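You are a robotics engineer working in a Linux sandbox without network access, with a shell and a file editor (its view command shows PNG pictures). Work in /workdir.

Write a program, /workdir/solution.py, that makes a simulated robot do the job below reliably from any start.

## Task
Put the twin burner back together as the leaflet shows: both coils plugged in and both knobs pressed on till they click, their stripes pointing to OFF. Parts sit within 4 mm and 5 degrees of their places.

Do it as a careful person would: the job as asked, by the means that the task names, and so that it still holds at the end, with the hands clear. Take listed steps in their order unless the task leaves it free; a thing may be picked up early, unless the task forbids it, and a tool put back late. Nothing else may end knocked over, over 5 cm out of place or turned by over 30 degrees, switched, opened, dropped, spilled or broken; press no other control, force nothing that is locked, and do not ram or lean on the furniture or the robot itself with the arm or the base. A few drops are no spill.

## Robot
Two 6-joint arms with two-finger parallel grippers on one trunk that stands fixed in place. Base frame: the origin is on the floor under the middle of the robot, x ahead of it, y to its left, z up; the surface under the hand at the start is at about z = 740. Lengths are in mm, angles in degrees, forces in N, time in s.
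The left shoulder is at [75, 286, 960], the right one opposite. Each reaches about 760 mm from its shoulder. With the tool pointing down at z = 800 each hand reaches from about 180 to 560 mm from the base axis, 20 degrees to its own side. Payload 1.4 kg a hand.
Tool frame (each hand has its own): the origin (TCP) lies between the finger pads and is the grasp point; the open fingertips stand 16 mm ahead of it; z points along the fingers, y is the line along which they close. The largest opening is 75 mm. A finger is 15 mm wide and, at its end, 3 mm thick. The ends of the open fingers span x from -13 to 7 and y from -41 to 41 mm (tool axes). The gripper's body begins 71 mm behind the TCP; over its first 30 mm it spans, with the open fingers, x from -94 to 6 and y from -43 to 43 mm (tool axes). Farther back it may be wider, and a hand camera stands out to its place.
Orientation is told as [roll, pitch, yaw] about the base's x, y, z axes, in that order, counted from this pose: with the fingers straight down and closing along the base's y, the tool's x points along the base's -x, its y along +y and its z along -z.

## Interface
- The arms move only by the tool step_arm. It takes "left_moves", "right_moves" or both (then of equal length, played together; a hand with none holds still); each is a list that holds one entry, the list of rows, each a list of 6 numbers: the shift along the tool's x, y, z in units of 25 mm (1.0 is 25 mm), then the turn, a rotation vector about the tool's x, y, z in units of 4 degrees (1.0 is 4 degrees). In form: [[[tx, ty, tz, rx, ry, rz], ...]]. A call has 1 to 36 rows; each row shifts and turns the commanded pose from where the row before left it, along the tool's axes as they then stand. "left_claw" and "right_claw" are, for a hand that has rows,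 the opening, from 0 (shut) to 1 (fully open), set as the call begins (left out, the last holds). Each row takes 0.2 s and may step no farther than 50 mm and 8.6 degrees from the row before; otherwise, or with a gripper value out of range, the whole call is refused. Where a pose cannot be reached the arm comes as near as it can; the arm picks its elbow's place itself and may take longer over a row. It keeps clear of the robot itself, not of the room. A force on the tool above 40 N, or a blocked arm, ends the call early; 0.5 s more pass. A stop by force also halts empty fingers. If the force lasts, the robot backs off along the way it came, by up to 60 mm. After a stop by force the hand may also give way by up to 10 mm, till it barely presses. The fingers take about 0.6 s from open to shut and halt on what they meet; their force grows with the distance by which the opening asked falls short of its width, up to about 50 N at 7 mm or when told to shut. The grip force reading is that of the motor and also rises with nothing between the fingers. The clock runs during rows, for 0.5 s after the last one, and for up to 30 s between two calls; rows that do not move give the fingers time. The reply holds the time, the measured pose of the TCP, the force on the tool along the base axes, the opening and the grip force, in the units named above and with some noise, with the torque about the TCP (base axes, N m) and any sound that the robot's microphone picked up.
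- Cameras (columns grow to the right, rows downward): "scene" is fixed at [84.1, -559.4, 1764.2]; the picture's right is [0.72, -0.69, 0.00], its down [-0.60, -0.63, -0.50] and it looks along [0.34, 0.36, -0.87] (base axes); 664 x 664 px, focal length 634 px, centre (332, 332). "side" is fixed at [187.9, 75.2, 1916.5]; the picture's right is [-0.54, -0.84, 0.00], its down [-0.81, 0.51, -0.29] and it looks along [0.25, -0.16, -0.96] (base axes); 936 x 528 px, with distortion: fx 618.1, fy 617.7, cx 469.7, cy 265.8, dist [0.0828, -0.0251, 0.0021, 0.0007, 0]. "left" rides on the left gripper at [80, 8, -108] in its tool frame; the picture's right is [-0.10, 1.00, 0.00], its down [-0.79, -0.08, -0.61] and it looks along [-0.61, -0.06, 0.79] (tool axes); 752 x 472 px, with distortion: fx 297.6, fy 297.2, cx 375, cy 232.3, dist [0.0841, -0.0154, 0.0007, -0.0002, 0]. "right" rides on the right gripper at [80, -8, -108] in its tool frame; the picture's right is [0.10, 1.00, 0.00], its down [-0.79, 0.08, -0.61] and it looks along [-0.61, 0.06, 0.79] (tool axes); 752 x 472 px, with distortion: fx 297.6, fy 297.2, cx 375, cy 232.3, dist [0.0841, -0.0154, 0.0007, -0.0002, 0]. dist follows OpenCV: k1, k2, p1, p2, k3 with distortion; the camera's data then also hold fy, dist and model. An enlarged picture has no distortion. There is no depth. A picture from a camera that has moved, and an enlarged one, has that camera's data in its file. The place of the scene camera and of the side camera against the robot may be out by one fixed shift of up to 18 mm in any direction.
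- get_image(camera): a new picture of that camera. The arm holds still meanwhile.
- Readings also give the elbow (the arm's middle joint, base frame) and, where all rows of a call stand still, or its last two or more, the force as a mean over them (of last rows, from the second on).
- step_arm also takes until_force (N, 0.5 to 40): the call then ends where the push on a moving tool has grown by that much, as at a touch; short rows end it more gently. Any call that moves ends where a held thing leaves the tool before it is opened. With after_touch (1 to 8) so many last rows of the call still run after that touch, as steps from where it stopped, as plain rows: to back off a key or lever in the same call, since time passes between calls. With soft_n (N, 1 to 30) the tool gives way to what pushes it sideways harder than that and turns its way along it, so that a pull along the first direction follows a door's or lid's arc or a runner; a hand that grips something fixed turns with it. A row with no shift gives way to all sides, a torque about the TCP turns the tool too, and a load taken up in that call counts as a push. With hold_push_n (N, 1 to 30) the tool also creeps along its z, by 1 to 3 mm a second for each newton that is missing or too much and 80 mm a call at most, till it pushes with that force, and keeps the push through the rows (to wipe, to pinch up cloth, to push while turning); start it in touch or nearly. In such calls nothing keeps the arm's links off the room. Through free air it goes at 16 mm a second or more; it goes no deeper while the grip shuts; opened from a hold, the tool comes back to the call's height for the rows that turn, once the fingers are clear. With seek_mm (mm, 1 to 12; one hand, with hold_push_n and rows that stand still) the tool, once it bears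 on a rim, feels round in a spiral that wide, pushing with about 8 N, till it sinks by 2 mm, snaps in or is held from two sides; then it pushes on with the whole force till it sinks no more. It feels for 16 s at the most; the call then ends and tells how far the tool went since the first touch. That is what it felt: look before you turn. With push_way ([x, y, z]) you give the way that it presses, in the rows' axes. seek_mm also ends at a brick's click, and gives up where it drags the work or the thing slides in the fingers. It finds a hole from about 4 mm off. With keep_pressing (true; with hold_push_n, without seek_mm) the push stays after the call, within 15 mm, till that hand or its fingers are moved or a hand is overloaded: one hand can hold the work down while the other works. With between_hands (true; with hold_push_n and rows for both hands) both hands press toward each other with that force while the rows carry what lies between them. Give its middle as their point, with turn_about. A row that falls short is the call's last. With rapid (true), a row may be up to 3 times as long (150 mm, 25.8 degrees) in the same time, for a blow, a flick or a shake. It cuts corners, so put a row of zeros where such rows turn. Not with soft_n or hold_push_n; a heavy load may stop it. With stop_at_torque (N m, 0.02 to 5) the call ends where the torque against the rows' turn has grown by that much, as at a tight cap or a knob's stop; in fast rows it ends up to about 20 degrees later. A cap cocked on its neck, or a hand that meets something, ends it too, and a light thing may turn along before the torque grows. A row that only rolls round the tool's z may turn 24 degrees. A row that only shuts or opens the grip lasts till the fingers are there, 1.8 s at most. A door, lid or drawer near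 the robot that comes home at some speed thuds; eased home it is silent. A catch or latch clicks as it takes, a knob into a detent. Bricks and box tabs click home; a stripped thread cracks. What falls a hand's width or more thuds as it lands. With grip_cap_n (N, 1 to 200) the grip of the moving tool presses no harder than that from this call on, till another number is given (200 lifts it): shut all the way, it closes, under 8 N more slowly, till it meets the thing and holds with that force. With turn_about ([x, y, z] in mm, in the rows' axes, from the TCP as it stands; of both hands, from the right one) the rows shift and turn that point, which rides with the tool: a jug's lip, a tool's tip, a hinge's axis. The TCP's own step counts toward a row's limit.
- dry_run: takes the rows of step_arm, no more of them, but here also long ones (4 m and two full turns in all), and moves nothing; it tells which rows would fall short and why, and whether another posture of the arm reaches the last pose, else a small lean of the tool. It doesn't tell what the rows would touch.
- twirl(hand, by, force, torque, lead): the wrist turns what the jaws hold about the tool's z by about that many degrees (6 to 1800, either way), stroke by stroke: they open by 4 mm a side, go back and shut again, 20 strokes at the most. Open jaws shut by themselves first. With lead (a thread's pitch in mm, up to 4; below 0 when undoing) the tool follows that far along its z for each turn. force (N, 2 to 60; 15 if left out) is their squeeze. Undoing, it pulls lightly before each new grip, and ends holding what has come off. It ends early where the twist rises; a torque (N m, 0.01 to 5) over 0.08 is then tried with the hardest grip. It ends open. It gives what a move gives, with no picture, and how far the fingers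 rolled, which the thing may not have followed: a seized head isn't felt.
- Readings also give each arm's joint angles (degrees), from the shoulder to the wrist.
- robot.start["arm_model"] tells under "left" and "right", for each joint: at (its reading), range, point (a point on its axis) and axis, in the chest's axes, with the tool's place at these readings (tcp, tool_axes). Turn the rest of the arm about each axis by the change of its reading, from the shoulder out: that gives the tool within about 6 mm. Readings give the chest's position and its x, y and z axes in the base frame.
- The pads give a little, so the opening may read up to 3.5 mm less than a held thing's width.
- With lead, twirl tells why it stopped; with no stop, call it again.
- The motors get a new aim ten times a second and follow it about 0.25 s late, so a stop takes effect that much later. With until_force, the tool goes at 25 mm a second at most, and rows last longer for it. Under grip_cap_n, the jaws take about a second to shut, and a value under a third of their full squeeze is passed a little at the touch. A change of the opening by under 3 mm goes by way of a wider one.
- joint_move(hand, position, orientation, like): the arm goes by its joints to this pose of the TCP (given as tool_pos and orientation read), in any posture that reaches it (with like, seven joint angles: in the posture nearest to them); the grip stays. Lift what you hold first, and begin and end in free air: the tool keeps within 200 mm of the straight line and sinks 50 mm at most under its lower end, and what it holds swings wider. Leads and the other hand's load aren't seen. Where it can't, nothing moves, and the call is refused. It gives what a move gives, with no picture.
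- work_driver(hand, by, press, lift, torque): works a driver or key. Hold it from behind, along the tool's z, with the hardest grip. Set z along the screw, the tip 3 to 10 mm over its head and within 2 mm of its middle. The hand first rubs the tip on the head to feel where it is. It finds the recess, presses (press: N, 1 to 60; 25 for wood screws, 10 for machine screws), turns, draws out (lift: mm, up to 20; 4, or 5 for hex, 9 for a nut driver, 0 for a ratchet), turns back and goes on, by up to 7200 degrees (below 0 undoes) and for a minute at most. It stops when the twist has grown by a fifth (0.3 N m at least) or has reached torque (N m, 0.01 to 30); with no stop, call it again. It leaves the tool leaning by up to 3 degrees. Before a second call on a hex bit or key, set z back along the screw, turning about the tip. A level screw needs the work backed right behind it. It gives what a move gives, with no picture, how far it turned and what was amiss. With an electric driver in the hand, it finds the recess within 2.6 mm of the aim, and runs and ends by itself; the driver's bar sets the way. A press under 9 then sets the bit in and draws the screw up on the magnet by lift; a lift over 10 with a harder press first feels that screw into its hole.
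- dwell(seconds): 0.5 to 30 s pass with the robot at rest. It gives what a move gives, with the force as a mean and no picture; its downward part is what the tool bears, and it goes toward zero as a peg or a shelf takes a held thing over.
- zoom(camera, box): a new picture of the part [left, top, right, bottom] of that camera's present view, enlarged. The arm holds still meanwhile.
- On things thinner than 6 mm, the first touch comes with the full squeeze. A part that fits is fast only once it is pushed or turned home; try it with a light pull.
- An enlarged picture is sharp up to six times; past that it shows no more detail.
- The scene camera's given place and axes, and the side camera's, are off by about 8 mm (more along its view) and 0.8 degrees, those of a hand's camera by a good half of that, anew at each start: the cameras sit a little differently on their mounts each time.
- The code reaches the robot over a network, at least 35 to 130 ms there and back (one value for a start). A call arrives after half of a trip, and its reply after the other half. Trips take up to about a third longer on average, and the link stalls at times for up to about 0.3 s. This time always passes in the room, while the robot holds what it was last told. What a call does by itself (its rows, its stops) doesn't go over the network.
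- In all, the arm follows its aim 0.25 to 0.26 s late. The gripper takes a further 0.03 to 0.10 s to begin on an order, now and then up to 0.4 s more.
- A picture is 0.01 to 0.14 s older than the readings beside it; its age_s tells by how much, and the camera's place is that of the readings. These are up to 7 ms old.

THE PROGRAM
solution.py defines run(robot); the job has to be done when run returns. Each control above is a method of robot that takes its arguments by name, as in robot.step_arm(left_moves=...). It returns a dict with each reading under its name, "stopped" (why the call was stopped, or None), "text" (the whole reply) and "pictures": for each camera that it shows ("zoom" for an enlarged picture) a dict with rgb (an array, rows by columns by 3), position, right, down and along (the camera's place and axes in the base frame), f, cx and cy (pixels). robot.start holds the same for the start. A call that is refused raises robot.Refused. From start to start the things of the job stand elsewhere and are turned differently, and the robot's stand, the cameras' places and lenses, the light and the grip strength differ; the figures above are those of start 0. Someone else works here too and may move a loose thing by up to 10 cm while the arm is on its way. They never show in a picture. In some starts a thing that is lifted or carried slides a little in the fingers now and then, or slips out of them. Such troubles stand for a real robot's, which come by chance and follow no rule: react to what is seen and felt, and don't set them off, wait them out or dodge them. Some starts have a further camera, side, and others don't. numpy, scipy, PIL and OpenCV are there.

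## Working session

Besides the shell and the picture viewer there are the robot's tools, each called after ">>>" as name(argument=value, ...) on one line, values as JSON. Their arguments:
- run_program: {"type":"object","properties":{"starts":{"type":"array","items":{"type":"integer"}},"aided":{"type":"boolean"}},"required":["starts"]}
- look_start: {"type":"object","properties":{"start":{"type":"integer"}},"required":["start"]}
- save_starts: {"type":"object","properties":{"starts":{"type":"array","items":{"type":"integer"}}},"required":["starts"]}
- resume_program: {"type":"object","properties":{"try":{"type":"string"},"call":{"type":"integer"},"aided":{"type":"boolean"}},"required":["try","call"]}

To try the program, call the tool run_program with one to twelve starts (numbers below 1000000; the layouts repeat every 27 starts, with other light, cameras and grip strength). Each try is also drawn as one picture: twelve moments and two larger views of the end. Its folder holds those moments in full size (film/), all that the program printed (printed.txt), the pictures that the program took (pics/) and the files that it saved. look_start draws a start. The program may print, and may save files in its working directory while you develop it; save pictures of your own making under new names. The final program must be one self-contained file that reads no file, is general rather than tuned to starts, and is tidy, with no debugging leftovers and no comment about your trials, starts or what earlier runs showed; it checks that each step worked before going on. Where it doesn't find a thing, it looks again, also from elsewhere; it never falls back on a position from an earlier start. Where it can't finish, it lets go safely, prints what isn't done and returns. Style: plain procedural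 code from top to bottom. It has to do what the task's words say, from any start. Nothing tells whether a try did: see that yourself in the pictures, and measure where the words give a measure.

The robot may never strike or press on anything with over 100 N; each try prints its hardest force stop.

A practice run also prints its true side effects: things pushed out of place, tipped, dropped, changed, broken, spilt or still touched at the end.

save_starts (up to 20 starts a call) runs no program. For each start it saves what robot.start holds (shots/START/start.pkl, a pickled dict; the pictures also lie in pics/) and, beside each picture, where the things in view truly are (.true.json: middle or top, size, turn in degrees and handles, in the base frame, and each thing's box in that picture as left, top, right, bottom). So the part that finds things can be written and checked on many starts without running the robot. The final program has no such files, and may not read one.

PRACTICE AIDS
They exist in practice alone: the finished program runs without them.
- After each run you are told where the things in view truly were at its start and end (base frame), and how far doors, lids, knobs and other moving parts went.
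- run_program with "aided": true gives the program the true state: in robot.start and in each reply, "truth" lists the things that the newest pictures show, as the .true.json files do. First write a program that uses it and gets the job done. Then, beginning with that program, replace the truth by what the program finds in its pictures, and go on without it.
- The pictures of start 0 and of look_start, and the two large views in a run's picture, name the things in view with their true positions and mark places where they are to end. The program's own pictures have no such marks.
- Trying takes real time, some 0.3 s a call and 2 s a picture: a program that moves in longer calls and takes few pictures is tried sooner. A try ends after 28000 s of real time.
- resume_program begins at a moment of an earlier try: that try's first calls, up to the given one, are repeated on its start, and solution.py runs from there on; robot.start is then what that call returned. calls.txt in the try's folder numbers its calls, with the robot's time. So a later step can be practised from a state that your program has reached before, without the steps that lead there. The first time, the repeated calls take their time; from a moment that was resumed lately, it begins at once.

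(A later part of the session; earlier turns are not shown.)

```bash
cd /workdir/dev; cat p2_see.py
```

```text
# ---------------------------------------------------------------- pictures

def make_lens(picture):
    return dict(f=np.array([picture['f'], picture.get('fy', picture['f'])]), dist=picture.get('dist'),
                centre=np.array([picture['cx'], picture['cy']]) - 0.5, size=picture['rgb'].shape[1::-1])


def project(view, P):
    X = (np.asarray(P, float) - view['pose'][:3, 3]) @ view['pose'][:3, :3]
    u = X[..., :2] / np.maximum(X[..., 2:], 1e-3)
    if view['dist'] is not None:
        k1, k2, p1, p2, _ = view['dist']
        x, y = u[..., 0], u[..., 1]
        r2 = np.minimum(x * x + y * y, 3.0)
        k = 1 + r2 * (k1 + r2 * k2)
        u = np.stack([x * k + 2 * p1 * x * y + p2 * (r2 + 2 * x * x), y * k + p1 * (r2 + 2 * y * y) + 2 * p2 * x * y], -1)
    return np.clip(u * view['f'] + view['centre'], -1e5, 1e5)


def sample(image, u, mode=cv2.INTER_LINEAR):
    return cv2.remap(image, u[..., 0].astype(np.float32), u[..., 1].astype(np.float32), mode)


def is_free(view, u):
    return sample(view['free'], u if u.ndim == 3 else u[:, None], cv2.INTER_NEAREST).reshape(u.shape[:-1]) > 0


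def without(view, T, solids, margin=1.0):
    """The view with the places blanked that these convex solids hide."""
    hidden = np.zeros_like(view['free'])
    for solid in solids:
        P = apply(T, solid)
        depth = apply(inverse(view['pose']), P)[:, 2] - 10
        front, back = P[depth > 0], P[depth <= 0]
        share = depth[depth > 0, None] / (depth[depth > 0, None] - depth[depth <= 0])
        P = np.vstack([front, (front[:, None] + share[..., None] * (back - front[:, None])).reshape(-1, 3)])
        if len(P):
            cv2.fillConvexPoly(hidden, cv2.convexHull(project(view, P).astype(np.int32)), 1)
    pixels = int(margin * view['f'][0] / 140)
    return dict(view, free=view['free'] & (1 - cv2.dilate(hidden, np.ones((2 * pixels + 1,) * 2, np.uint8))))


def gripper_solids(width):
    tip = [[4, 0, 16], [4, 3, 16], [-9, 0, 16], [-9, 3, 16], [4, 7, -6], [7, 10, -22], [7, 0, -22], [-42, 0, -22]]
    root = [[7, 10, -22], [7, 0, -22], [-42, 0, -22], [-85, 0, -58], [7, 0, -58], [7, 25, -52], [7, 25, -62], [-20, 25, -62]]
    body = list(itertools.product((7, -85), (-44, 44), (-61, -80)))
    return [np.add(part, [0, width / 2, 0]) * [1, side, 1] for part in (tip, root) for side in (1, -1)] + [body]


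def make_view(arm, picture):
    q = solve(arm, camera_pose(picture) @ inverse(arm['told_mount']), arm['q'], chain)[0]
    tool = tool_pose(arm, q)
    view = dict(make_lens(picture), q=q, tool=tool, pose=tool @ arm['mount'],
                rgb=cv2.GaussianBlur(picture['rgb'].astype(np.float32), (0, 0), 0.7),
                free=np.ones(picture['rgb'].shape[:2], np.uint8))
    return without(view, tool, gripper_solids(arm['width']))


def look(arm):
    return make_view(arm, arm['robot'].get_image(camera=arm['hand'])['pictures'][arm['hand']])


def look_closely(arm, points):
    """An enlarged picture of the part of the view that holds these points."""
    size = np.array(arm['lens']['size'], float)
    u = np.clip(project(dict(arm['lens'], pose=tool_pose(arm) @ arm['mount']), points), 0, size)
    half = size * np.clip(np.max(np.ptp(u, axis=0) / size) / 2, 1 / 10, 0.49)
    middle = np.clip((u.min(0) + u.max(0)) / 2, half, size - half)
    box = np.r_[middle - half, middle + half].astype(int).tolist()
    return make_view(arm, arm['robot'].zoom(camera=arm['hand'], box=box)['pictures']['zoom'])


def from_above(view, middle, half, mm=2.0):
    """The view redrawn as if the camera, where it stands, looked straight down on a level patch."""
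    eye, size = view['pose'][:3, 3], (np.array(half[::-1]) * 2 / mm).astype(int)
    columns, rows = np.meshgrid(np.arange(size[0]) - size[0] / 2, np.arange(size[1]) - size[1] / 2)
    P = np.array(middle) - np.stack([rows * mm, columns * mm, 0 * rows], -1)
    u, X = project(view, P), apply(inverse(view['pose']), P)
    return dict(pose=frame(np.array([[0, -1, 0], [-1, 0, 0], [0, 0, -1]]), eye), f=np.full(2, (eye[2] - middle[2]) / mm), dist=None,
                centre=size / 2 + (np.array(middle) - eye)[1::-1] / mm, rgb=sample(view['rgb'], u),
                free=(is_free(view, u) & (X[..., 2] > 0.5 * np.linalg.norm(X, axis=-1))).astype(np.uint8))


# ---------------------------------------------------------------- edge models
# An edge is a row: point, direction, side, kind. Its kind tells what rises towards that side:
# anything either way, the brightest colour channel, the dimmest one, or the saturation.

ANY, BRIGHT, PALE, VIVID = range(4)
UP = np.array([0.0, 0.0, 1.0])


def shades(rgb):
    most, least = np.maximum(np.maximum(rgb[..., 0], rgb[..., 1]), rgb[..., 2]), np.minimum(np.minimum(rgb[..., 0], rgb[..., 1]), rgb[..., 2])
    return most, least, 200 * (most - least) / (most + 20)


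def edges(P, along, side, kind):
    return np.c_[P, np.broadcast_to(along, P.shape), np.broadcast_to(side, P.shape), np.full(len(P), kind)]


def rays(count):
    angle = np.arange(count) * 2 * np.pi / count
    return np.c_[np.cos(angle), np.sin(angle), np.zeros(count)]


def circle(centre, radius, sign, kind, count=72):
    out = rays(count)
    return edges(centre + radius * out, np.cross(UP, out), sign * out, kind)


def segment(a, b, side, kind, count):
    a, b = np.array(a, float), np.array(b, float)
    return edges(a + (b - a) * ((np.arange(count) + 0.5) / count)[:, None], unit(b - a), side, kind)


def tube(E, radius, eye, kind):
    """The two outlines of a dark tube around a line of edges."""
    across = unit(np.cross(E[:, 3:6], E[:, :3] - eye))
    return np.vstack([edges(E[:, :3] + s * radius * across, E[:, 3:6], s * across, kind) for s in (1, -1)])


def rod(a, b, radius, eye, kind, count):
    return tube(segment(a, b, 0, kind, count), radius, eye, kind)


def drum(*profile):
    return np.vstack([rays(32) * radius + UP * height for radius, height in profile])


def brick(xs, ys, zs):
    return np.array(list(itertools.product(xs, ys, zs)), float)


def flattened(P, eye):
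    ahead = unit(-eye)
    right = unit(np.cross(ahead, [0.31, 0.95, 0.02]))
    X = (P - eye) @ np.array([right, np.cross(ahead, right), ahead]).T
    return (X[:, :2] / X[:, 2:] * np.linalg.norm(eye)).astype(np.float32)


def clear_of(E, solids, eye, margin=0.4):
    """Those edges that are seen beside the solids, not before or behind them."""
    u = flattened(E[:, :3], eye)
    keep = np.ones(len(E), bool)
    for solid in solids:
        hull = cv2.convexHull(flattened(solid, eye))[:, 0]
        out = unit(np.roll(hull, -1, 0) - hull) @ [[0, -1], [1, 0]]
        keep &= np.max(np.sum((u[:, None] - hull) * out, 2), 1) > margin
    return E[keep]


def outline(solid, eye, kind, count):
    flat = flattened(solid, eye)
    order = cv2.convexHull(flat, returnPoints=False)[:, 0]
    after = np.roll(order, -1)
    length = np.linalg.norm(flat[after] - flat[order], axis=1)
    way = (np.arange(count) + 0.5) / count * length.sum()
    k = np.searchsorted(np.cumsum(length), way)
    along = solid[after[k]] - solid[order[k]]
    P = solid[after[k]] - along * ((np.cumsum(length)[k] - way) / length[k])[:, None]
    side = unit(np.cross(along, P - eye))
    return edges(P, unit(along), side * np.sign(np.sum(side * (P - solid.mean(0)), 1))[:, None], kind)


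def finger_edges(width):
    z = [15.3, 10, 2, -6, -14, -22, -30]
    outer = np.c_[[4, 3.7, 3.85, 3.65, 5.6, 6.5, 6.7], [2.84, 3.97, 5.27, 6.83, 7.2, 9.5, 12.75], z]
    inner = np.c_[[-9, -13.8, -20.4, -27.5, -34.6, -41.3, -48.5], [0.1, 0.1, 0.05, 0.5, 1, 1.4, 2], z]
    tip = np.array([[4, 0.5, 16], [4, 1.9, 16]])
    E = []
    for s in (1, -1):
        for line, side in ((outer, [0, s, 0]), (inner, [0, -s, 0]), (tip, UP)):
            line = (line + [0, width / 2, 0]) * [1, s, 1]
            E += [segment(a, b, side, BRIGHT, 6) for a, b in zip(line, line[1:])]
    return np.vstack(E)


# The burner's frame: on the deck, midway between the wells, x towards the terminal blocks and OFF.
# The parts' frames: in the middle of their undersides, x towards the prongs or the stripe.
BASE = dict(well_y=100.8, well_r=69.3, stem_x=-88.6, stem_y=31.3, stem_r=2.95, stem_h=13.0, block_x=99.2, block_d=21.4,
            block_w=22.0, block_h=21.7, hole_y=12.0, hole_z=15.5, hole_w=2.9, hole_h=2.7, near=-121.0, far=122.3, end=195.0)
BOWL = dict(r=77.5, rim_z=22.0, h=23.0, lip=66.4, lip_z=21.9, hole=19.9, hole_z=1.3)
RING = dict(r=86.0, shoulder=6.0, top_r=82.9, h=8.0, inner=67.9)
COIL = dict(r0=33.2, pitch=11.75, tube=3.7, z=11.2, hub_r=13.0, hub_h=13.6, leg_r=80.5, leg_h=6.9, leg_w=1.25,
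            plate_x0=86.0, plate_x1=96.0, plate_w=15.6, plate_h=10.5, lead_y=12.0, lead_z=7.3, lead_r=3.0, prong_r=1.5, tip=112.0)
KNOB = dict(r=17.0, rim=7.0, top_r=15.6, skirt=8.8, long=16.1, thick=5.9, h=22.2, round=1.7, stripe0=1.9, stripe1=14.6, stripe_w=1.55)


def block_edges(side):
    d = BASE
    x, y, w, h = d['block_x'], side * d['well_y'], d['block_w'], d['block_h']
    E = [segment([x + depth, y - w + 1, h], [x + depth, y + w - 1, h], UP, ANY, 12) for depth in (0, d['block_d'])]
    for s in (1, -1):
        E.append(segment([x, y + s * w, 2], [x, y + s * w, h - 1], [0, s, 0], ANY, 6))
        E.append(segment([x + 1, y + s * w, h], [x + d['block_d'] - 1, y + s * w, h], [0, s, 0], ANY, 6))
        hole = np.array([x, y + s * d['hole_y'], d['hole_z']])
        for out, along, size in ((np.array([0, 1, 0]), UP, d['hole_w']), (UP, np.array([0, 1, 0]), d['hole_h'])):
            E += [segment(hole + k * size * out - 1.8 * along, hole + k * size * out + 1.8 * along, k * out, BRIGHT, 3) for k in (1, -1)]
    return np.vstack(E)


def stem_edges(side, eye, count=6):
    foot = np.array([BASE['stem_x'], side * BASE['stem_y'], 0])
    return rod(foot + 1.5 * UP, foot + 10 * UP, BASE['stem_r'], eye, PALE, count)


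def deck_edges(eye):
    near, far, end, E = BASE['near'] + 3, BASE['far'] - 3, BASE['end'] - 3, []
    for a, b, out in (([near, -185], [near, 185], [-1, 0, 0]), ([far, -70], [far, 70], [1, 0, 0]),
                      ([-115, end], [115, end], [0, 1, 0]), ([-115, -end], [115, -end], [0, -1, 0])):
        if (eye - np.r_[a, 0]) @ out < -8:
            sides = rod(np.r_[a, -3], np.r_[b, -3], 3, eye, PALE, 30)
            E.append(sides[sides[:, 6:9] @ (out + UP) > 0] * [1, 1, 1, 1, 1, 1, -1, -1, -1, 1])
    return np.vstack(E)


def base_edges(eye, wells=(1, -1), stems=(1, -1)):
    return np.vstack([deck_edges(eye), block_edges(1), block_edges(-1)] + [stem_edges(s, eye) for s in stems]
                     + [circle([0, s * BASE['well_y'], 0], BASE['well_r'], 1, BRIGHT) for s in wells])


def bowl_edges(eye, kind=VIVID):
    d = BOWL
    return np.vstack([circle(UP * d['rim_z'], d['r'], 1, kind), circle(UP * d['lip_z'], d['lip'], 1, ANY, 24),
                      circle(UP * d['hole_z'], d['hole'], -1, kind, 36)])


def ring_edges(eye, kind=VIVID):
    d = RING
    return np.vstack([circle(UP * d['h'], d['top_r'], 1, kind), circle(UP * d['h'], d['inner'], -1, kind)])


def laid_ring_edges(eye):
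    """A ring on the deck is a dark shape on white."""
    rim = circle(UP * RING['shoulder'], RING['r'], 1, BRIGHT, 96)
    rim[np.sum(rim[:, 6:9] * (eye - rim[:, :3]), 1) > 0, 2] = 0
    return np.vstack([rim, circle(UP * RING['shoulder'], RING['inner'] + 0.6, -1, ANY, 48)])


def hole_edges(eye):
    return circle(UP * BOWL['hole_z'], BOWL['hole'], -1, ANY, 48)


def coil_solids():
    d = COIL
    return [drum((d['hub_r'], 0), (d['hub_r'], d['hub_h'])), brick((d['plate_x0'], d['plate_x1']), (d['plate_w'], -d['plate_w']), (4, d['plate_h']))]


def coil_edges(eye, kind=VIVID):
    d = COIL
    angle = np.radians(np.arange(28, 1050, 7.5))
    out = np.c_[np.cos(angle), np.sin(angle), 0 * angle]
    radius = d['r0'] + d['pitch'] * angle[:, None] / 2 / np.pi
    spiral = edges(out * radius + UP * d['z'], np.cross(UP, out) + out * d['pitch'] / 2 / np.pi / radius, 0, kind)
    outer, inner = np.split(tube(spiral, d['tube'], eye, kind), 2)
    if outer[0, 6:9] @ out[0] < 0:
        outer, inner = inner, outer
    apart = d['pitch'] * np.sum(outer[:, 6:9] * out, 1) > 2 * d['tube'] + 1.5
    E = [outer[apart | (angle > angle[-1] - 2 * np.pi)], inner[apart | (angle < angle[0] + 2 * np.pi)]]
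    steel = kind if kind == VIVID else ANY
    E.append(circle(UP * d['hub_h'], d['hub_r'], 1, steel, 24))
    for along in rays(6)[1::2]:
        for across in (np.cross(UP, along), np.cross(along, UP)):
            top = UP * d['leg_h'] + across * d['leg_w']
            E += [segment(top + a * along, top + b * along, across, steel, 3) for a, b in ((17, 26), (73, d['leg_r'] - 1))]
    x0, x1, w, h = d['plate_x0'], d['plate_x1'], d['plate_w'], d['plate_h']
    E += [segment([x, -8, h], [x, 8, h], [s, 0, 0], steel, 6) for x, s in ((x0, -1), (x1, 1))]
    for s in (1, -1):
        lead = np.array([0, s * d['lead_y'], d['lead_z']])
        E.append(segment([x0, s * w, h], [x1, s * w, h], [0, s, 0], steel, 4))
        E.append(rod(lead + [77, 0, 0], lead + [x0 - 2, 0, 0], d['lead_r'], eye, kind, 3))
        prong = rod(lead + [x1 + 1, 0, 0], lead + [d['tip'] - 4, 0, 0], d['prong_r'], eye, steel, 4)
        E.append(clear_of(prong, coil_solids()[1:], eye))
    return np.vstack(E)


def knob_solids():
    d = KNOB
    long, thick, h, r = d['long'], d['thick'], d['h'], d['round']
    fin = [brick((a, -a), (b, -b), (d['skirt'], top)) for a, b, top in ((long, thick - r, h - r), (long - r, thick, h - r), (long - r, thick - r, h))]
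    return [drum((d['r'], 0), (d['r'], d['rim']), (d['top_r'], d['skirt'])), np.vstack(fin)]


def stripe_edges():
    a, b, w, h = KNOB['stripe0'], KNOB['stripe1'], KNOB['stripe_w'], KNOB['h']
    return np.vstack([segment([a, s * w, h], [b, s * w, h], [0, -s, 0], PALE, 8) for s in (1, -1)]
                     + [segment([x, -w * 0.8, h], [x, w * 0.8, h], [s, 0, 0], PALE, 3) for x, s in ((a, 1), (b, -1))])


def knob_edges(eye, kind=VIVID):
    """On coloured ground a knob is a dark shape; over the white deck its walls mirror the light and stand out from its top."""
    d, (skirt, fin) = KNOB, knob_solids()
    dark = BRIGHT if kind == VIVID else ANY
    E = [clear_of(outline(skirt, eye, dark, 64), [fin], eye), clear_of(outline(fin, eye, dark, 56), [skirt], eye), stripe_edges()]
    if kind != VIVID:
        rim = circle(UP * d['rim'], d['r'], 1, BRIGHT, 64)
        E.append(rim[np.sum(rim[:, 6:8] * unit(eye - rim[:, :3])[:, :2], 1) > 0.2])
        for s in (1, -1):
            if s * unit(eye)[0] > 0.3:
                E += [segment([s * (d['long'] - 1), y, 11], [s * (d['long'] - 1), y, 19], [0, y, 0], ANY, 5) for y in (-5.6, 5.6)]
                E.append(segment([s * d['long'], -4, d['skirt']], [s * d['long'], 4, d['skirt']], UP, ANY, 5))
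    return np.vstack(E)


EDGES = dict(bowl=bowl_edges, ring=ring_edges, coil=coil_edges, knob=knob_edges)


# ---------------------------------------------------------------- fitting models to pictures

def edge_pixels(view, T, E):
    P = apply(T, E[:, :3])
    u = project(view, P)
    along = unit(project(view, P + 0.1 * E[:, 3:6] @ T[:3, :3].T) - u)
    normal = np.c_[-along[:, 1], along[:, 0]]
    side = project(view, P + 0.1 * E[:, 6:9] @ T[:3, :3].T) - u
    return u, normal * np.where(np.sum(normal * side, 1) < 0, -1, 1)[:, None]


def edge_candidates(view, u, normal, kind, reach):
    """For each model edge: how far off the three best picture edges lie across it, and their strength."""
    steps = np.arange(-int(reach) - 3, int(reach) + 4)
    at = u[:, None] + steps[None, :, None] * normal[:, None]
    profile = sum(sample(view['rgb'], at + k * normal[:, None, ::-1] * [-1, 1]) for k in (-1.5, 0, 1.5)) / 3
    rise = lambda p: (p[:, 2:] - p[:, :-2]) / 2
    layers = shades(profile)
    slope = np.choose(kind[:, None].astype(int), [np.sqrt(np.mean(rise(profile) ** 2, 2))] + [rise(layer) for layer in layers])
    free = is_free(view, at)
    a, b, c = slope[:, :-2], slope[:, 1:-1], slope[:, 2:]
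    strength = b / np.where(kind[:, None] == VIVID, 1.3, np.sqrt(0.1 + layers[0][:, 2:-2] / 120))
    strength *= (b > a) & (b >= c) & (strength > 1.5) & free[:, :-4] & free[:, 4:]
    offset = steps[2:-2] + 0.5 * (a - c) / np.minimum(a - 2 * b + c, -1e-6)
    offset += (kind[:, None] == VIVID) * 0.6 * np.log((layers[0][:, 4:] + 20) / (layers[0][:, :-4] + 20))    # blur spreads the brighter side's colour
    best = np.argsort(-strength, 1)[:, :3]
    strength = np.take_along_axis(strength, best, 1)
    strength[strength < 0.25 * strength[:, :1]] = 0
    return np.where(strength > 0, np.take_along_axis(offset, best, 1), 1e3), strength


def fit(model, views, guess, spread, reaches=(12, 6, 3), pivot=(0, 0, 0), start=None):
    """Refines a pose, known within spread (mm and degrees), till the model's edges lie on the pictures' edges."""
    pivot, prior = apply(guess, pivot), np.diag(1 / np.square(np.array(spread, float)))
    x = np.zeros(6) if start is None else gap(frame(guess[:3, :3], pivot), frame(start[:3, :3], apply(start @ inverse(guess), pivot)))
    for reach in reaches:
        T, found = nudged(guess, x, pivot), []
        for view in views:
            E = model(apply(inverse(T), view['pose'][:3, 3]))
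            E = E[is_free(view, project(view, apply(T, E[:, :3])))]
            if len(E):
                u, normal = edge_pixels(view, T, E)
                J = [np.sum(normal * (project(view, apply(nudged(guess, x + d, pivot), E[:, :3])) - u), 1) for d in 0.01 * np.eye(6)]
                found.append((np.stack(J, 1) / 0.01, *edge_candidates(view, u, normal, E[:, 9], reach)))
        if not found:
            return dict(pose=T, share=0.0, count=0, info=prior)
        J, offsets, strength = (np.vstack(part) for part in zip(*found))
        step, rows = np.zeros(6), range(len(J))
        for scale in np.geomspace(max(reach * 0.6, 1), max(reach * 0.2, 0.7), 8):
            weight = np.minimum(strength / 8, 1) / (1 + ((offsets - (J @ step)[:, None]) / scale) ** 2) ** 2
            offset, weight = offsets[rows, weight.argmax(1)], weight.max(1) / (4 * scale ** 2)
            info = J.T @ (J * weight[:, None]) + prior
            step = np.linalg.solve(info, J.T @ (weight * offset) - prior @ x)
        x = x + step
    hit = np.abs(offset - J @ step) < max(1.2, reach * 0.4)
    return dict(pose=nudged(guess, x, pivot), share=hit.mean(), count=int(hit.sum()), info=info)


def slope_maps(rgb, free, blur):
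    """For each kind of edge and 16 directions: how well each pixel shows such an edge."""
    most, least, vivid = shades(rgb)
    inside = cv2.erode(free, np.ones((3, 3), np.uint8), iterations=int(blur) + 1)
    maps = {}
    for kind, layer in ((BRIGHT, 9.2 * most ** 0.6), (PALE, 9.2 * least ** 0.6), (VIVID, vivid)):
        layer = cv2.GaussianBlur(layer, (0, 0), blur)
        gx, gy = (cv2.Sobel(layer, cv2.CV_32F, 1 - k, k) * inside * blur / 3.2 for k in (0, 1))
        size = np.hypot(gx, gy) + 1e-3
        for k, (x, y, _) in enumerate(rays(16)[:8].astype(np.float32)):
            cos = (gx * x + gy * y) / size
            maps[kind, k] = cos * cos * cos * size / (size + 18)
            maps[kind, k + 8] = -maps[kind, k]
    for k in range(8):
        maps[ANY, k] = maps[ANY, k + 8] = np.maximum(np.abs(maps[BRIGHT, k]), np.abs(maps[PALE, k])) - 0.15 * inside
    return maps


def match(maps, u, normal, kind, span):
    """The mean support for edges at pixels u under every shift of up to span (columns, rows)."""
    height, width = maps[ANY, 0].shape
    score = np.zeros((2 * span[1] + 1, 2 * span[0] + 1), np.float32)
    way = np.round(np.arctan2(normal[:, 1], normal[:, 0]) * 8 / np.pi).astype(int) % 16
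    for (x, y), k, w in zip(np.round(u).astype(int) - span, kind.astype(int), way):
        part = maps[k, w][max(y, 0):max(y + len(score), 0), max(x, 0):max(x + score.shape[1], 0)]
        score[max(-y, 0):max(-y, 0) + part.shape[0], max(-x, 0):max(-x, 0) + part.shape[1]] += part
    return score / max(len(u), 1)


def peaks(score, count, apart):
    score, found = score.copy(), []
    for _ in range(count):
        _, value, _, at = cv2.minMaxLoc(score)
        found.append((value, np.array(at) - np.array(score.shape[::-1]) // 2))
        cv2.circle(score, at, int(apart), -1, -1)
    return found


def snap(model, view, guesses, span, count=1, blur=2.0, maps=None, apart=10):
    """Slides guessed poses across the picture by up to span mm; gives the best (score, pose) pairs."""
    maps, found = maps or slope_maps(view['rgb'], view['free'], blur), []
    eye = view['pose'][:3, 3]
    for T in guesses:
        E = model(apply(inverse(T), eye))
        u, normal = edge_pixels(view, T, E)
        scale = apply(inverse(view['pose']), T[:3, 3])[2] / view['f']
        for value, at in peaks(match(maps, u, normal, E[:, 9], np.minimum(span / scale, 400).astype(int)), count, apart):
            found.append((value, shifted(T, view['pose'][:3, :2] @ (at * scale))))
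    return sorted(found, key=lambda pair: -pair[0])[:count]
```

```bash
cd /workdir/dev; cat p3_cal.py p4_find.py d0_log.py x2.py x0.py mk.sh
```

```text
# ---------------------------------------------------------------- learning where the cameras and the arms truly are

LOOSE = (30, 30, 30, 5, 5, 5)
CALIBRATION_POSES = [(-55, 60, 190, -25, 0), (-70, -20, 130, -5, -4), (60, 130, 140, -125, -4), (-60, 240, 150, -30, -4), (-70, 90, 125, -40, 25),
                     (170, 190, 130, -105, 0), (-10, 110, 160, -70, -4), (-50, 130, 180, 5, 0), (0, 200, 170, -85, 0)]


def viewpoint(arm, target, away, twist=0.0, lean=-15, off=20.0):
    """The most upright posture from which the camera sees the target, off degrees from the fingers' way."""
    for lean in range(lean, 50, 4):
        R = pointing(bearing(arm, target) + twist * arm['side'], lean)
        ray = R @ [-np.sin(np.radians(off)), 0, np.cos(np.radians(off))]
        T = frame(R, np.array(target) - ray * away - R @ arm['mount'][:3, 3])
        q = posture(arm, T) if T[0, 3] > 190 and T[2, 3] > 850 else None
        if q is not None:
            return q
    return None


def parking(arm):
    return frame(pointing(20 * arm['side']), [290, 400 * arm['side'], 960])


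def park(arm):
    swing(arm, posture(arm, parking(arm)), still=0)


def measure_mount(arm, views):
    """Finds the camera's true place on the hand from the outline of the open fingers."""
    rgb = np.max([view['rgb'] for view in views], 0)
    view = dict(arm['lens'], pose=arm['told_mount'], rgb=255 * (rgb / 255) ** 0.55, free=np.ones(rgb.shape[:2], np.uint8))
    model, eye = (lambda _: finger_edges(75)), arm['told_mount'][:3, 3]
    guesses = [frame(p=arm['told_mount'][:3, 2] * depth) for depth in range(-14, 15, 2)]
    found = fit(model, [view], np.eye(4), (6, 6, 6, 0.4, 0.4, 0.4), (4, 3, 2, 2), eye, snap(model, view, guesses, 9, blur=1.2)[0][1])
    if found['share'] > 0.6:
        arm['mount'] = arm['seen_mount'] = inverse(found['pose']) @ arm['told_mount']
    return found['share'] > 0.6


def discover_base(view):
    """Finds the burner, by its two wells, in a view whose pose is only roughly known."""
    middle = np.array([380.0, 0, DECK])
    well = lambda _: circle([0, 0, 0], BASE['well_r'], 1, BRIGHT)
    wells = []
    for _, T in snap(well, from_above(view, middle, (330, 450)), [frame(p=middle + dz * UP) for dz in (-25, 0, 25)], 450, 12, 2.5):
        found = fit(well, [view], T, (20, 20, 20, 2, 2, 0.01), (8, 5, 3))
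        if found['share'] > 0.4 and all(np.linalg.norm(found['pose'][:2, 3] - other[:2]) > 40 for other in wells):
            wells.append(found['pose'][:3, 3])
    fits = [fit(base_edges, [view], frame(spin(np.degrees(np.arctan2(b[0] - a[0], a[1] - b[1]))), (a + b) / 2), LOOSE, (12, 8, 5, 3, 2))
            for a, b in itertools.permutations(wells, 2) if abs(np.linalg.norm(a - b) - 2 * BASE['well_y']) < 30]
    return max(fits, key=lambda found: found['share'], default=dict(share=0.0))


def sight_base(view, guess):
    found = dict(share=0.0)
    if guess is not None:
        guesses = [nudged(guess, [0, 0, dz, 0, 0, yaw], guess[:3, 3]) for dz in (-12, 0, 12) for yaw in (-4, 0, 4)]
        start = snap(base_edges, from_above(view, guess[:3, 3], (230, 290)), guesses, 60)[0][1]
        found = fit(base_edges, [view], start, LOOSE, (12, 8, 5, 3, 2))
    return found if found['share'] > 0.7 else discover_base(view)


def fit_arms(arms, sightings, base):
    """Sets the joints' offsets and sags so that all sightings of the burner agree; gives the burner's pose."""
    prior = np.r_[[2.5, 2.5, 2.5, 2.5, 2.5, 4], [0.15, 0.2, 0.6], [0.5] * 3, [0.25] * 3]

    def residuals(x):
        for arm, own in zip(arms, x[3:].reshape(len(arms), -1)):
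            arm['offset'], arm['sag'] = np.radians(own[:6]), np.radians(np.r_[0, own[6:9] + [0.05, 0.2, 0.6], 0, 0])
            arm['mount'] = nudged(arm['seen_mount'], own[9:], np.zeros(3))
        pose = frame(spin(x[2]), [x[0], x[1], DECK])
        return np.concatenate([weight @ gap(pose, tool_pose(arm, q) @ arm['mount'] @ seen) for arm, q, seen, weight in sightings]
                              + [x[3:] / np.tile(prior, len(arms))])

    x = least_squares(residuals, np.r_[base[:2, 3], yaw_of(base), np.zeros(len(prior) * len(arms))], 5)
    residuals(x)
    return frame(spin(x[2]), [x[0], x[1], DECK])


def calibrate(cell):
    """Each hand looks at the burner from several sides; that shows where it stands and how each arm errs."""
    arms, sightings, base = cell['arms'], [], None
    for arm in arms:
        park(arm)
    for arm in arms:
        views, count, knows_mount = [], 0, False
        for x, y, z, yaw, lean in CALIBRATION_POSES:
            middle = np.array([350, 0, DECK]) if base is None else base[:3, 3]
            place = middle + [x, y * arm['side'], z]
            postures = (posture(arm, frame(pointing(yaw * arm['side'], lean + more), place)) for more in range(0, 20, 4))
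            q = next((q for q in postures if q is not None), None)
            if q is None or (count >= 6 and knows_mount):
                continue
            swing(arm, q, still=3, opening=75)
            views.append(look(arm))
            found = sight_base(views[-1], base)
            if found['share'] > 0.6:
                doubt = 4 * np.linalg.inv(found['info']) + np.diag(np.square([0.7, 0.7, 0.7, 0.15, 0.15, 0.15]))
                sightings.append((arm, views[-1]['q'], inverse(views[-1]['pose']) @ found['pose'], np.linalg.inv(np.linalg.cholesky(doubt))))
                count += 1
            knows_mount = measure_mount(arm, views) or knows_mount
            if sightings:
                base = fit_arms(arms, sightings, found['pose'] if base is None else base)
        park(arm)
        if count < 3 or not knows_mount:
            raise Failure('the %s hand did not see the burner well enough' % arm['hand'])
    cell['base'] = base


# ---------------------------------------------------------------- finding the parts

RADIUS = dict(bowl=78.0, ring=86.0, coil=100.0, knob=17.0)
HEIGHT = dict(bowl=23.0, ring=8.0, coil=15.0, knob=22.0)
LYING = dict(bowl=(15, 15, 6, 3, 3, 0.01), ring=(15, 15, 6, 3, 3, 0.01), coil=(15, 15, 5, 2, 2, 10), knob=(10, 10, 6, 12, 12, 20))
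LOOKOUTS = dict(bowl=[(290, 380), (540, 380), (580, 90), (330, 120)], ring=[(540, 380), (290, 380), (580, 90), (330, 120)],
                coil=[(580, 110), (540, 380), (330, 120), (290, 380)], knob=[(600, 20), (540, 330), (330, 330), (330, 120), (560, 150)])


def surround(kind, pose, margin):
    return apply(pose, drum((RADIUS[kind] + margin, 0), (RADIUS[kind] + margin, HEIGHT[kind])))


def base_solids():
    return [brick((BASE['near'], BASE['far']), (-BASE['end'], BASE['end']), (TABLE - DECK, 0))] + [
        brick((BASE['block_x'], BASE['far']), side * BASE['well_y'] + np.array([-1, 1]) * BASE['block_w'], (0, BASE['block_h'])) for side in (1, -1)]


def round_spots(view, kind, middle, half, level=BOARD):
    """Places on a patch of the table that look like a bowl, a ring or a coil."""
    height = dict(bowl=BOWL['rim_z'], ring=RING['h'], coil=COIL['z'])[kind]
    circles = dict(bowl=[(BOWL['r'], 1)], ring=[(RING['top_r'], 1), (RING['inner'], -1)], coil=[(66, 1), (36, -1), (COIL['hub_r'], 1)])[kind]
    plan = from_above(view, np.r_[middle, level + height], half, 2.5)
    rough = lambda _: np.vstack([circle([0, 0, 0], radius, sign, VIVID, 48) for radius, sign in circles])
    found = snap(rough, plan, [frame(p=np.r_[middle, level + height])], max(half), 3, 2.0 if kind == 'coil' else 1.3, apart=20)
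    return [T[:3, 3] - height * UP for score, T in found if score > dict(bowl=0.2, ring=0.2, coil=0.12)[kind]]


def dark_spots(view, middle, half, level=BOARD):
    """Places of dark patches of about a knob's size on coloured ground."""
    plan = from_above(view, np.r_[middle, level + 4], half, 2.0)
    bright, _, vivid = shades(plan['rgb'])
    around = cv2.morphologyEx(bright, cv2.MORPH_CLOSE, cv2.getStructuringElement(cv2.MORPH_ELLIPSE, (27, 27)))
    dark = ((bright < 0.62 * around) & (bright < 120) & (plan['free'] > 0)).astype(np.uint8)
    dark = cv2.morphologyEx(cv2.morphologyEx(dark, cv2.MORPH_CLOSE, np.ones((3, 3), np.uint8)), cv2.MORPH_OPEN, np.ones((4, 4), np.uint8))
    count, labels, stats, _ = cv2.connectedComponentsWithStats(dark)
    spots = []
    for k in np.flatnonzero((stats[:, 4] > 100) & (stats[:, 4] < 900) & (stats[:, 2:4].max(1) < 50)):
        P = np.array(middle) - 2.0 * (np.argwhere(labels == k) - np.array(dark.shape) / 2)
        away = np.linalg.norm(P - view['pose'][:2, 3], axis=1)
        place = np.r_[P[away < away.min() + 34].mean(0), level]
        ground = sample(vivid, project(plan, place + 4 * UP + 30 * rays(24))[:, None])
        if np.percentile(ground, 70) > 40:
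            spots.append((np.percentile(bright[labels == k] / (around[labels == k] + 1), 30), place))
    return [place for _, place in sorted(spots, key=lambda pair: pair[0])]


def measure(view, kind, guess, spread, shade=VIVID, span=0, variants=None, pivot=None):
    """Fits a part near a guessed pose; with a span, it first slides the guess or its variants by up to so many mm."""
    model = lambda eye: EDGES[kind](eye, shade)
    pixels = view['f'][0] / np.linalg.norm(guess[:3, 3] - view['pose'][:3, 3])
    starts = [guess]
    if span:
        maps = slope_maps(view['rgb'], view['free'], np.clip((0.6 if kind == 'knob' else 1.0) * pixels, 1, 5))
        tried = [snap(model, view, [T], span, maps=maps)[0] for T in variants or starts]
        starts = [T for _, T in sorted(tried, key=lambda pair: -pair[0])[:12]]
    reaches = np.clip(np.array([3, 2, 1, 0.5]) * pixels, [5, 4, 3, 2], [30, 16, 8, 4])
    pivot = UP * HEIGHT[kind] / 2 if pivot is None else pivot
    best = dict(share=-1)
    for k, T in enumerate(starts):
        if k < 3 or 0.3 < best['share'] < 0.65:
            best = max(best, fit(model, [view], T, spread, reaches, pivot), key=lambda found: found['share'])
    return best


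def is_good(found, kind):
    return found['share'] > dict(bowl=0.52, ring=0.44, coil=0.5, knob=0.62)[kind] and found['count'] > 45


def table_view(cell, view):
    """The view without the burner and what has been put on it."""
    return without(view, cell['base'], base_solids() + [surround(kind, pose, -10 * (kind == 'coil')) for (kind, _), pose in cell['done'].items()])


def on_burner(pose):
    return pose[2, 3] > BOARD + 22


def look_at_part(cell, arm, kind, pose, margin):
    """A close view of a loose part, and the kind of edge by which it stands out from its ground."""
    view = look_closely(arm, surround(kind, pose, margin))
    return (view, ANY) if on_burner(pose) else (table_view(cell, view), VIVID)


def identify(cell, arm, kind, place):
    """Looks closely at a place; gives the pose of the part that lies there, or None."""
    guess = frame(p=place)
    view, shade = look_at_part(cell, arm, kind, guess, 18)
    ray = (place - view['pose'][:3, 3]) / (view['pose'][2, 3] - place[2])
    if kind in ('bowl', 'ring'):
        variants = [shifted(guess, ray * lower) for lower in (-8, 0, 8, 16)]
    else:
        variants = [frame(spin(yaw), place) for yaw in range(0, 360, 8 if kind == 'coil' else 15)]
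    found = measure(view, kind, guess, LYING[kind], shade, 16, variants)
    return found['pose'] if is_good(found, kind) else None


def parts_in_view(cell, arm, kind):
    """Yields the loose parts of a kind that this hand sees, the nearest first."""
    view = table_view(cell, look(arm))
    patch = (470, 0), (340, 700)
    spots = dark_spots(view, *patch) if kind == 'knob' else round_spots(view, kind, *patch)
    cell['clutter'] = dark_spots(view, *patch)
    for place in sorted(spots[:4], key=lambda place: distance(arm, place)):
        pose = identify(cell, arm, kind, place)
        if pose is not None:
            yield pose


def search(cell, first, kind):
    """Yields loose parts of a kind: where one was seen last, then from one lookout after the other with either hand."""
    recent, cell['last seen'] = cell['last seen'], []
    for arm, place in recent:
        if go_and_view(cell, arm, place, 260):
            yield from filter(lambda pose: pose is not None, [identify(cell, arm, kind, place)])
            yield from parts_in_view(cell, arm, kind)
    for x, y in LOOKOUTS[kind]:
        for arm in sorted(cell['arms'], key=lambda arm: arm is not first):
            if go_and_view(cell, arm, [x, y * arm['side'] + 0.7 * cell['base'][1, 3], BOARD], 350):
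                yield from parts_in_view(cell, arm, kind)


# ---- dev logging
import pickle as _pk, time as _time
_LOG = dict(f=None, views=0, truth=None, t=0, calls=0)
def note(tag, **d):
    if _LOG['f'] is None: _LOG['f'] = open('log.pkl', 'wb')
    _pk.dump((tag, dict(d, t=_LOG['t'], call=_LOG['calls'])), _LOG['f']); _LOG['f'].flush()
class Wrapped:
    def __init__(s, robot):
        s._r = robot; s.start = robot.start; s.Refused = robot.Refused; _LOG['truth'] = robot.start.get('truth')
        note('start', start={k: v for k, v in robot.start.items() if k != 'pictures'})
    def __getattr__(s, name):
        def call(**kw):
            r = getattr(s._r, name)(**kw); _LOG['calls'] += 1
            _LOG['t'] = r.get('t', _LOG['t']); _LOG['truth'] = r.get('truth') or _LOG['truth']
            note('call', name=name, kw=kw, reply={k: v for k, v in r.items() if k != 'pictures'})
            return r
        return call
_make_view, _fit, _play = make_view, fit, play
def make_view(arm, picture):
    v = _make_view(arm, picture); _LOG['views'] += 1; v['id'] = _LOG['views']
    note('view', view={k: x for k, x in v.items() if k not in ('rgb', 'free')}, png=cv2.imencode('.png', picture['rgb'])[1], width=arm['width'], hand=arm['hand'], truth=_LOG['truth'])
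    return v
def fit(model, views, guess, spread, *a, **k):
    r = _fit(model, views, guess, spread, *a, **k); U = []
    for v in views:
        if 'id' in v:
            E = model(apply(inverse(r['pose']), v['pose'][:3, 3])); u, n = edge_pixels(v, r['pose'], E); ok = is_free(v, u)
            U.append((v['id'], u.astype(np.float32), np.where(ok, np.abs(edge_candidates(v, u, n, E[:, 9], 3)[0]).min(1) < 1.05, 2).astype(np.int8)))
    import sys
    note('fit', by=sys._getframe(1).f_code.co_name, result=r, guess=guess, spread=spread, U=U)
    return r
def play(arm, path, *a, **k):
    q0 = arm['q']; r = _play(arm, path, *a, **k)
    import sys
    note('play', by=sys._getframe(1).f_code.co_name, hand=arm['hand'], q0=q0, want=path[-1], q=arm['q'], aim=arm['aim'], lead=leads(arm, arm['q']), learnt=arm['learnt'].copy(), tool=tool_pose(arm), goal=tool_pose(arm, path[-1]))
    return r
def keep(cell, tag):
    note('state', name=tag, cell=dict(cell, **{'last seen': [], 'fumbled': None, 'robot': None}, arms=[{k: v for k, v in a.items() if k not in ('robot', 'other')} for a in cell['arms']]))
def say(*a):
    if a[0] == 'FAIL': print(*a[1:-1], a[-1][:90], _LOG['calls'])
    note('msg', text=' '.join(str(np.round(x, 1)) if isinstance(x, (float, np.ndarray)) else str(x) for x in a))
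def truth_of(name):
    return sorted([t for t in _LOG['truth'] if t['name'] == name], key=lambda t: -t['centre'][1])
np.set_printoptions(precision=2, suppress=True, linewidth=200)
_run, _achieve = run, achieve
def achieve(cell, step, *what):
    r = _achieve(cell, step, *what)
    if r is None and step not in (withdraw, recover): keep(cell, 'n%d' % len(cell['done']))
    return r
def run(robot):
    _run(Wrapped(robot))
TEST = lambda side: np.zeros(3)
def TEST(side):
    rng = np.random.default_rng(int(abs(_LOG['t']) * 100) + side + 1); a = rng.uniform(0, 6.28)
    return np.array([np.cos(a), np.sin(a), 0]) * rng.uniform(3, 9)
def go(cell):
    for step, kind in ((lay, 'bowl'), (lay, 'ring'), (fix, 'coil'), (fix, 'knob')):
        while open_sides(cell, kind):
            if achieve(cell, step, kind):
                print('NOT DONE', kind); return
    achieve(cell, withdraw); print('DONE')
#!/bin/bash
cd /workdir/dev; cat p[0-9]_*.py "$@" > ../solution.py; ./py -m py_compile ../solution.py; rm -rf ../__pycache__
```

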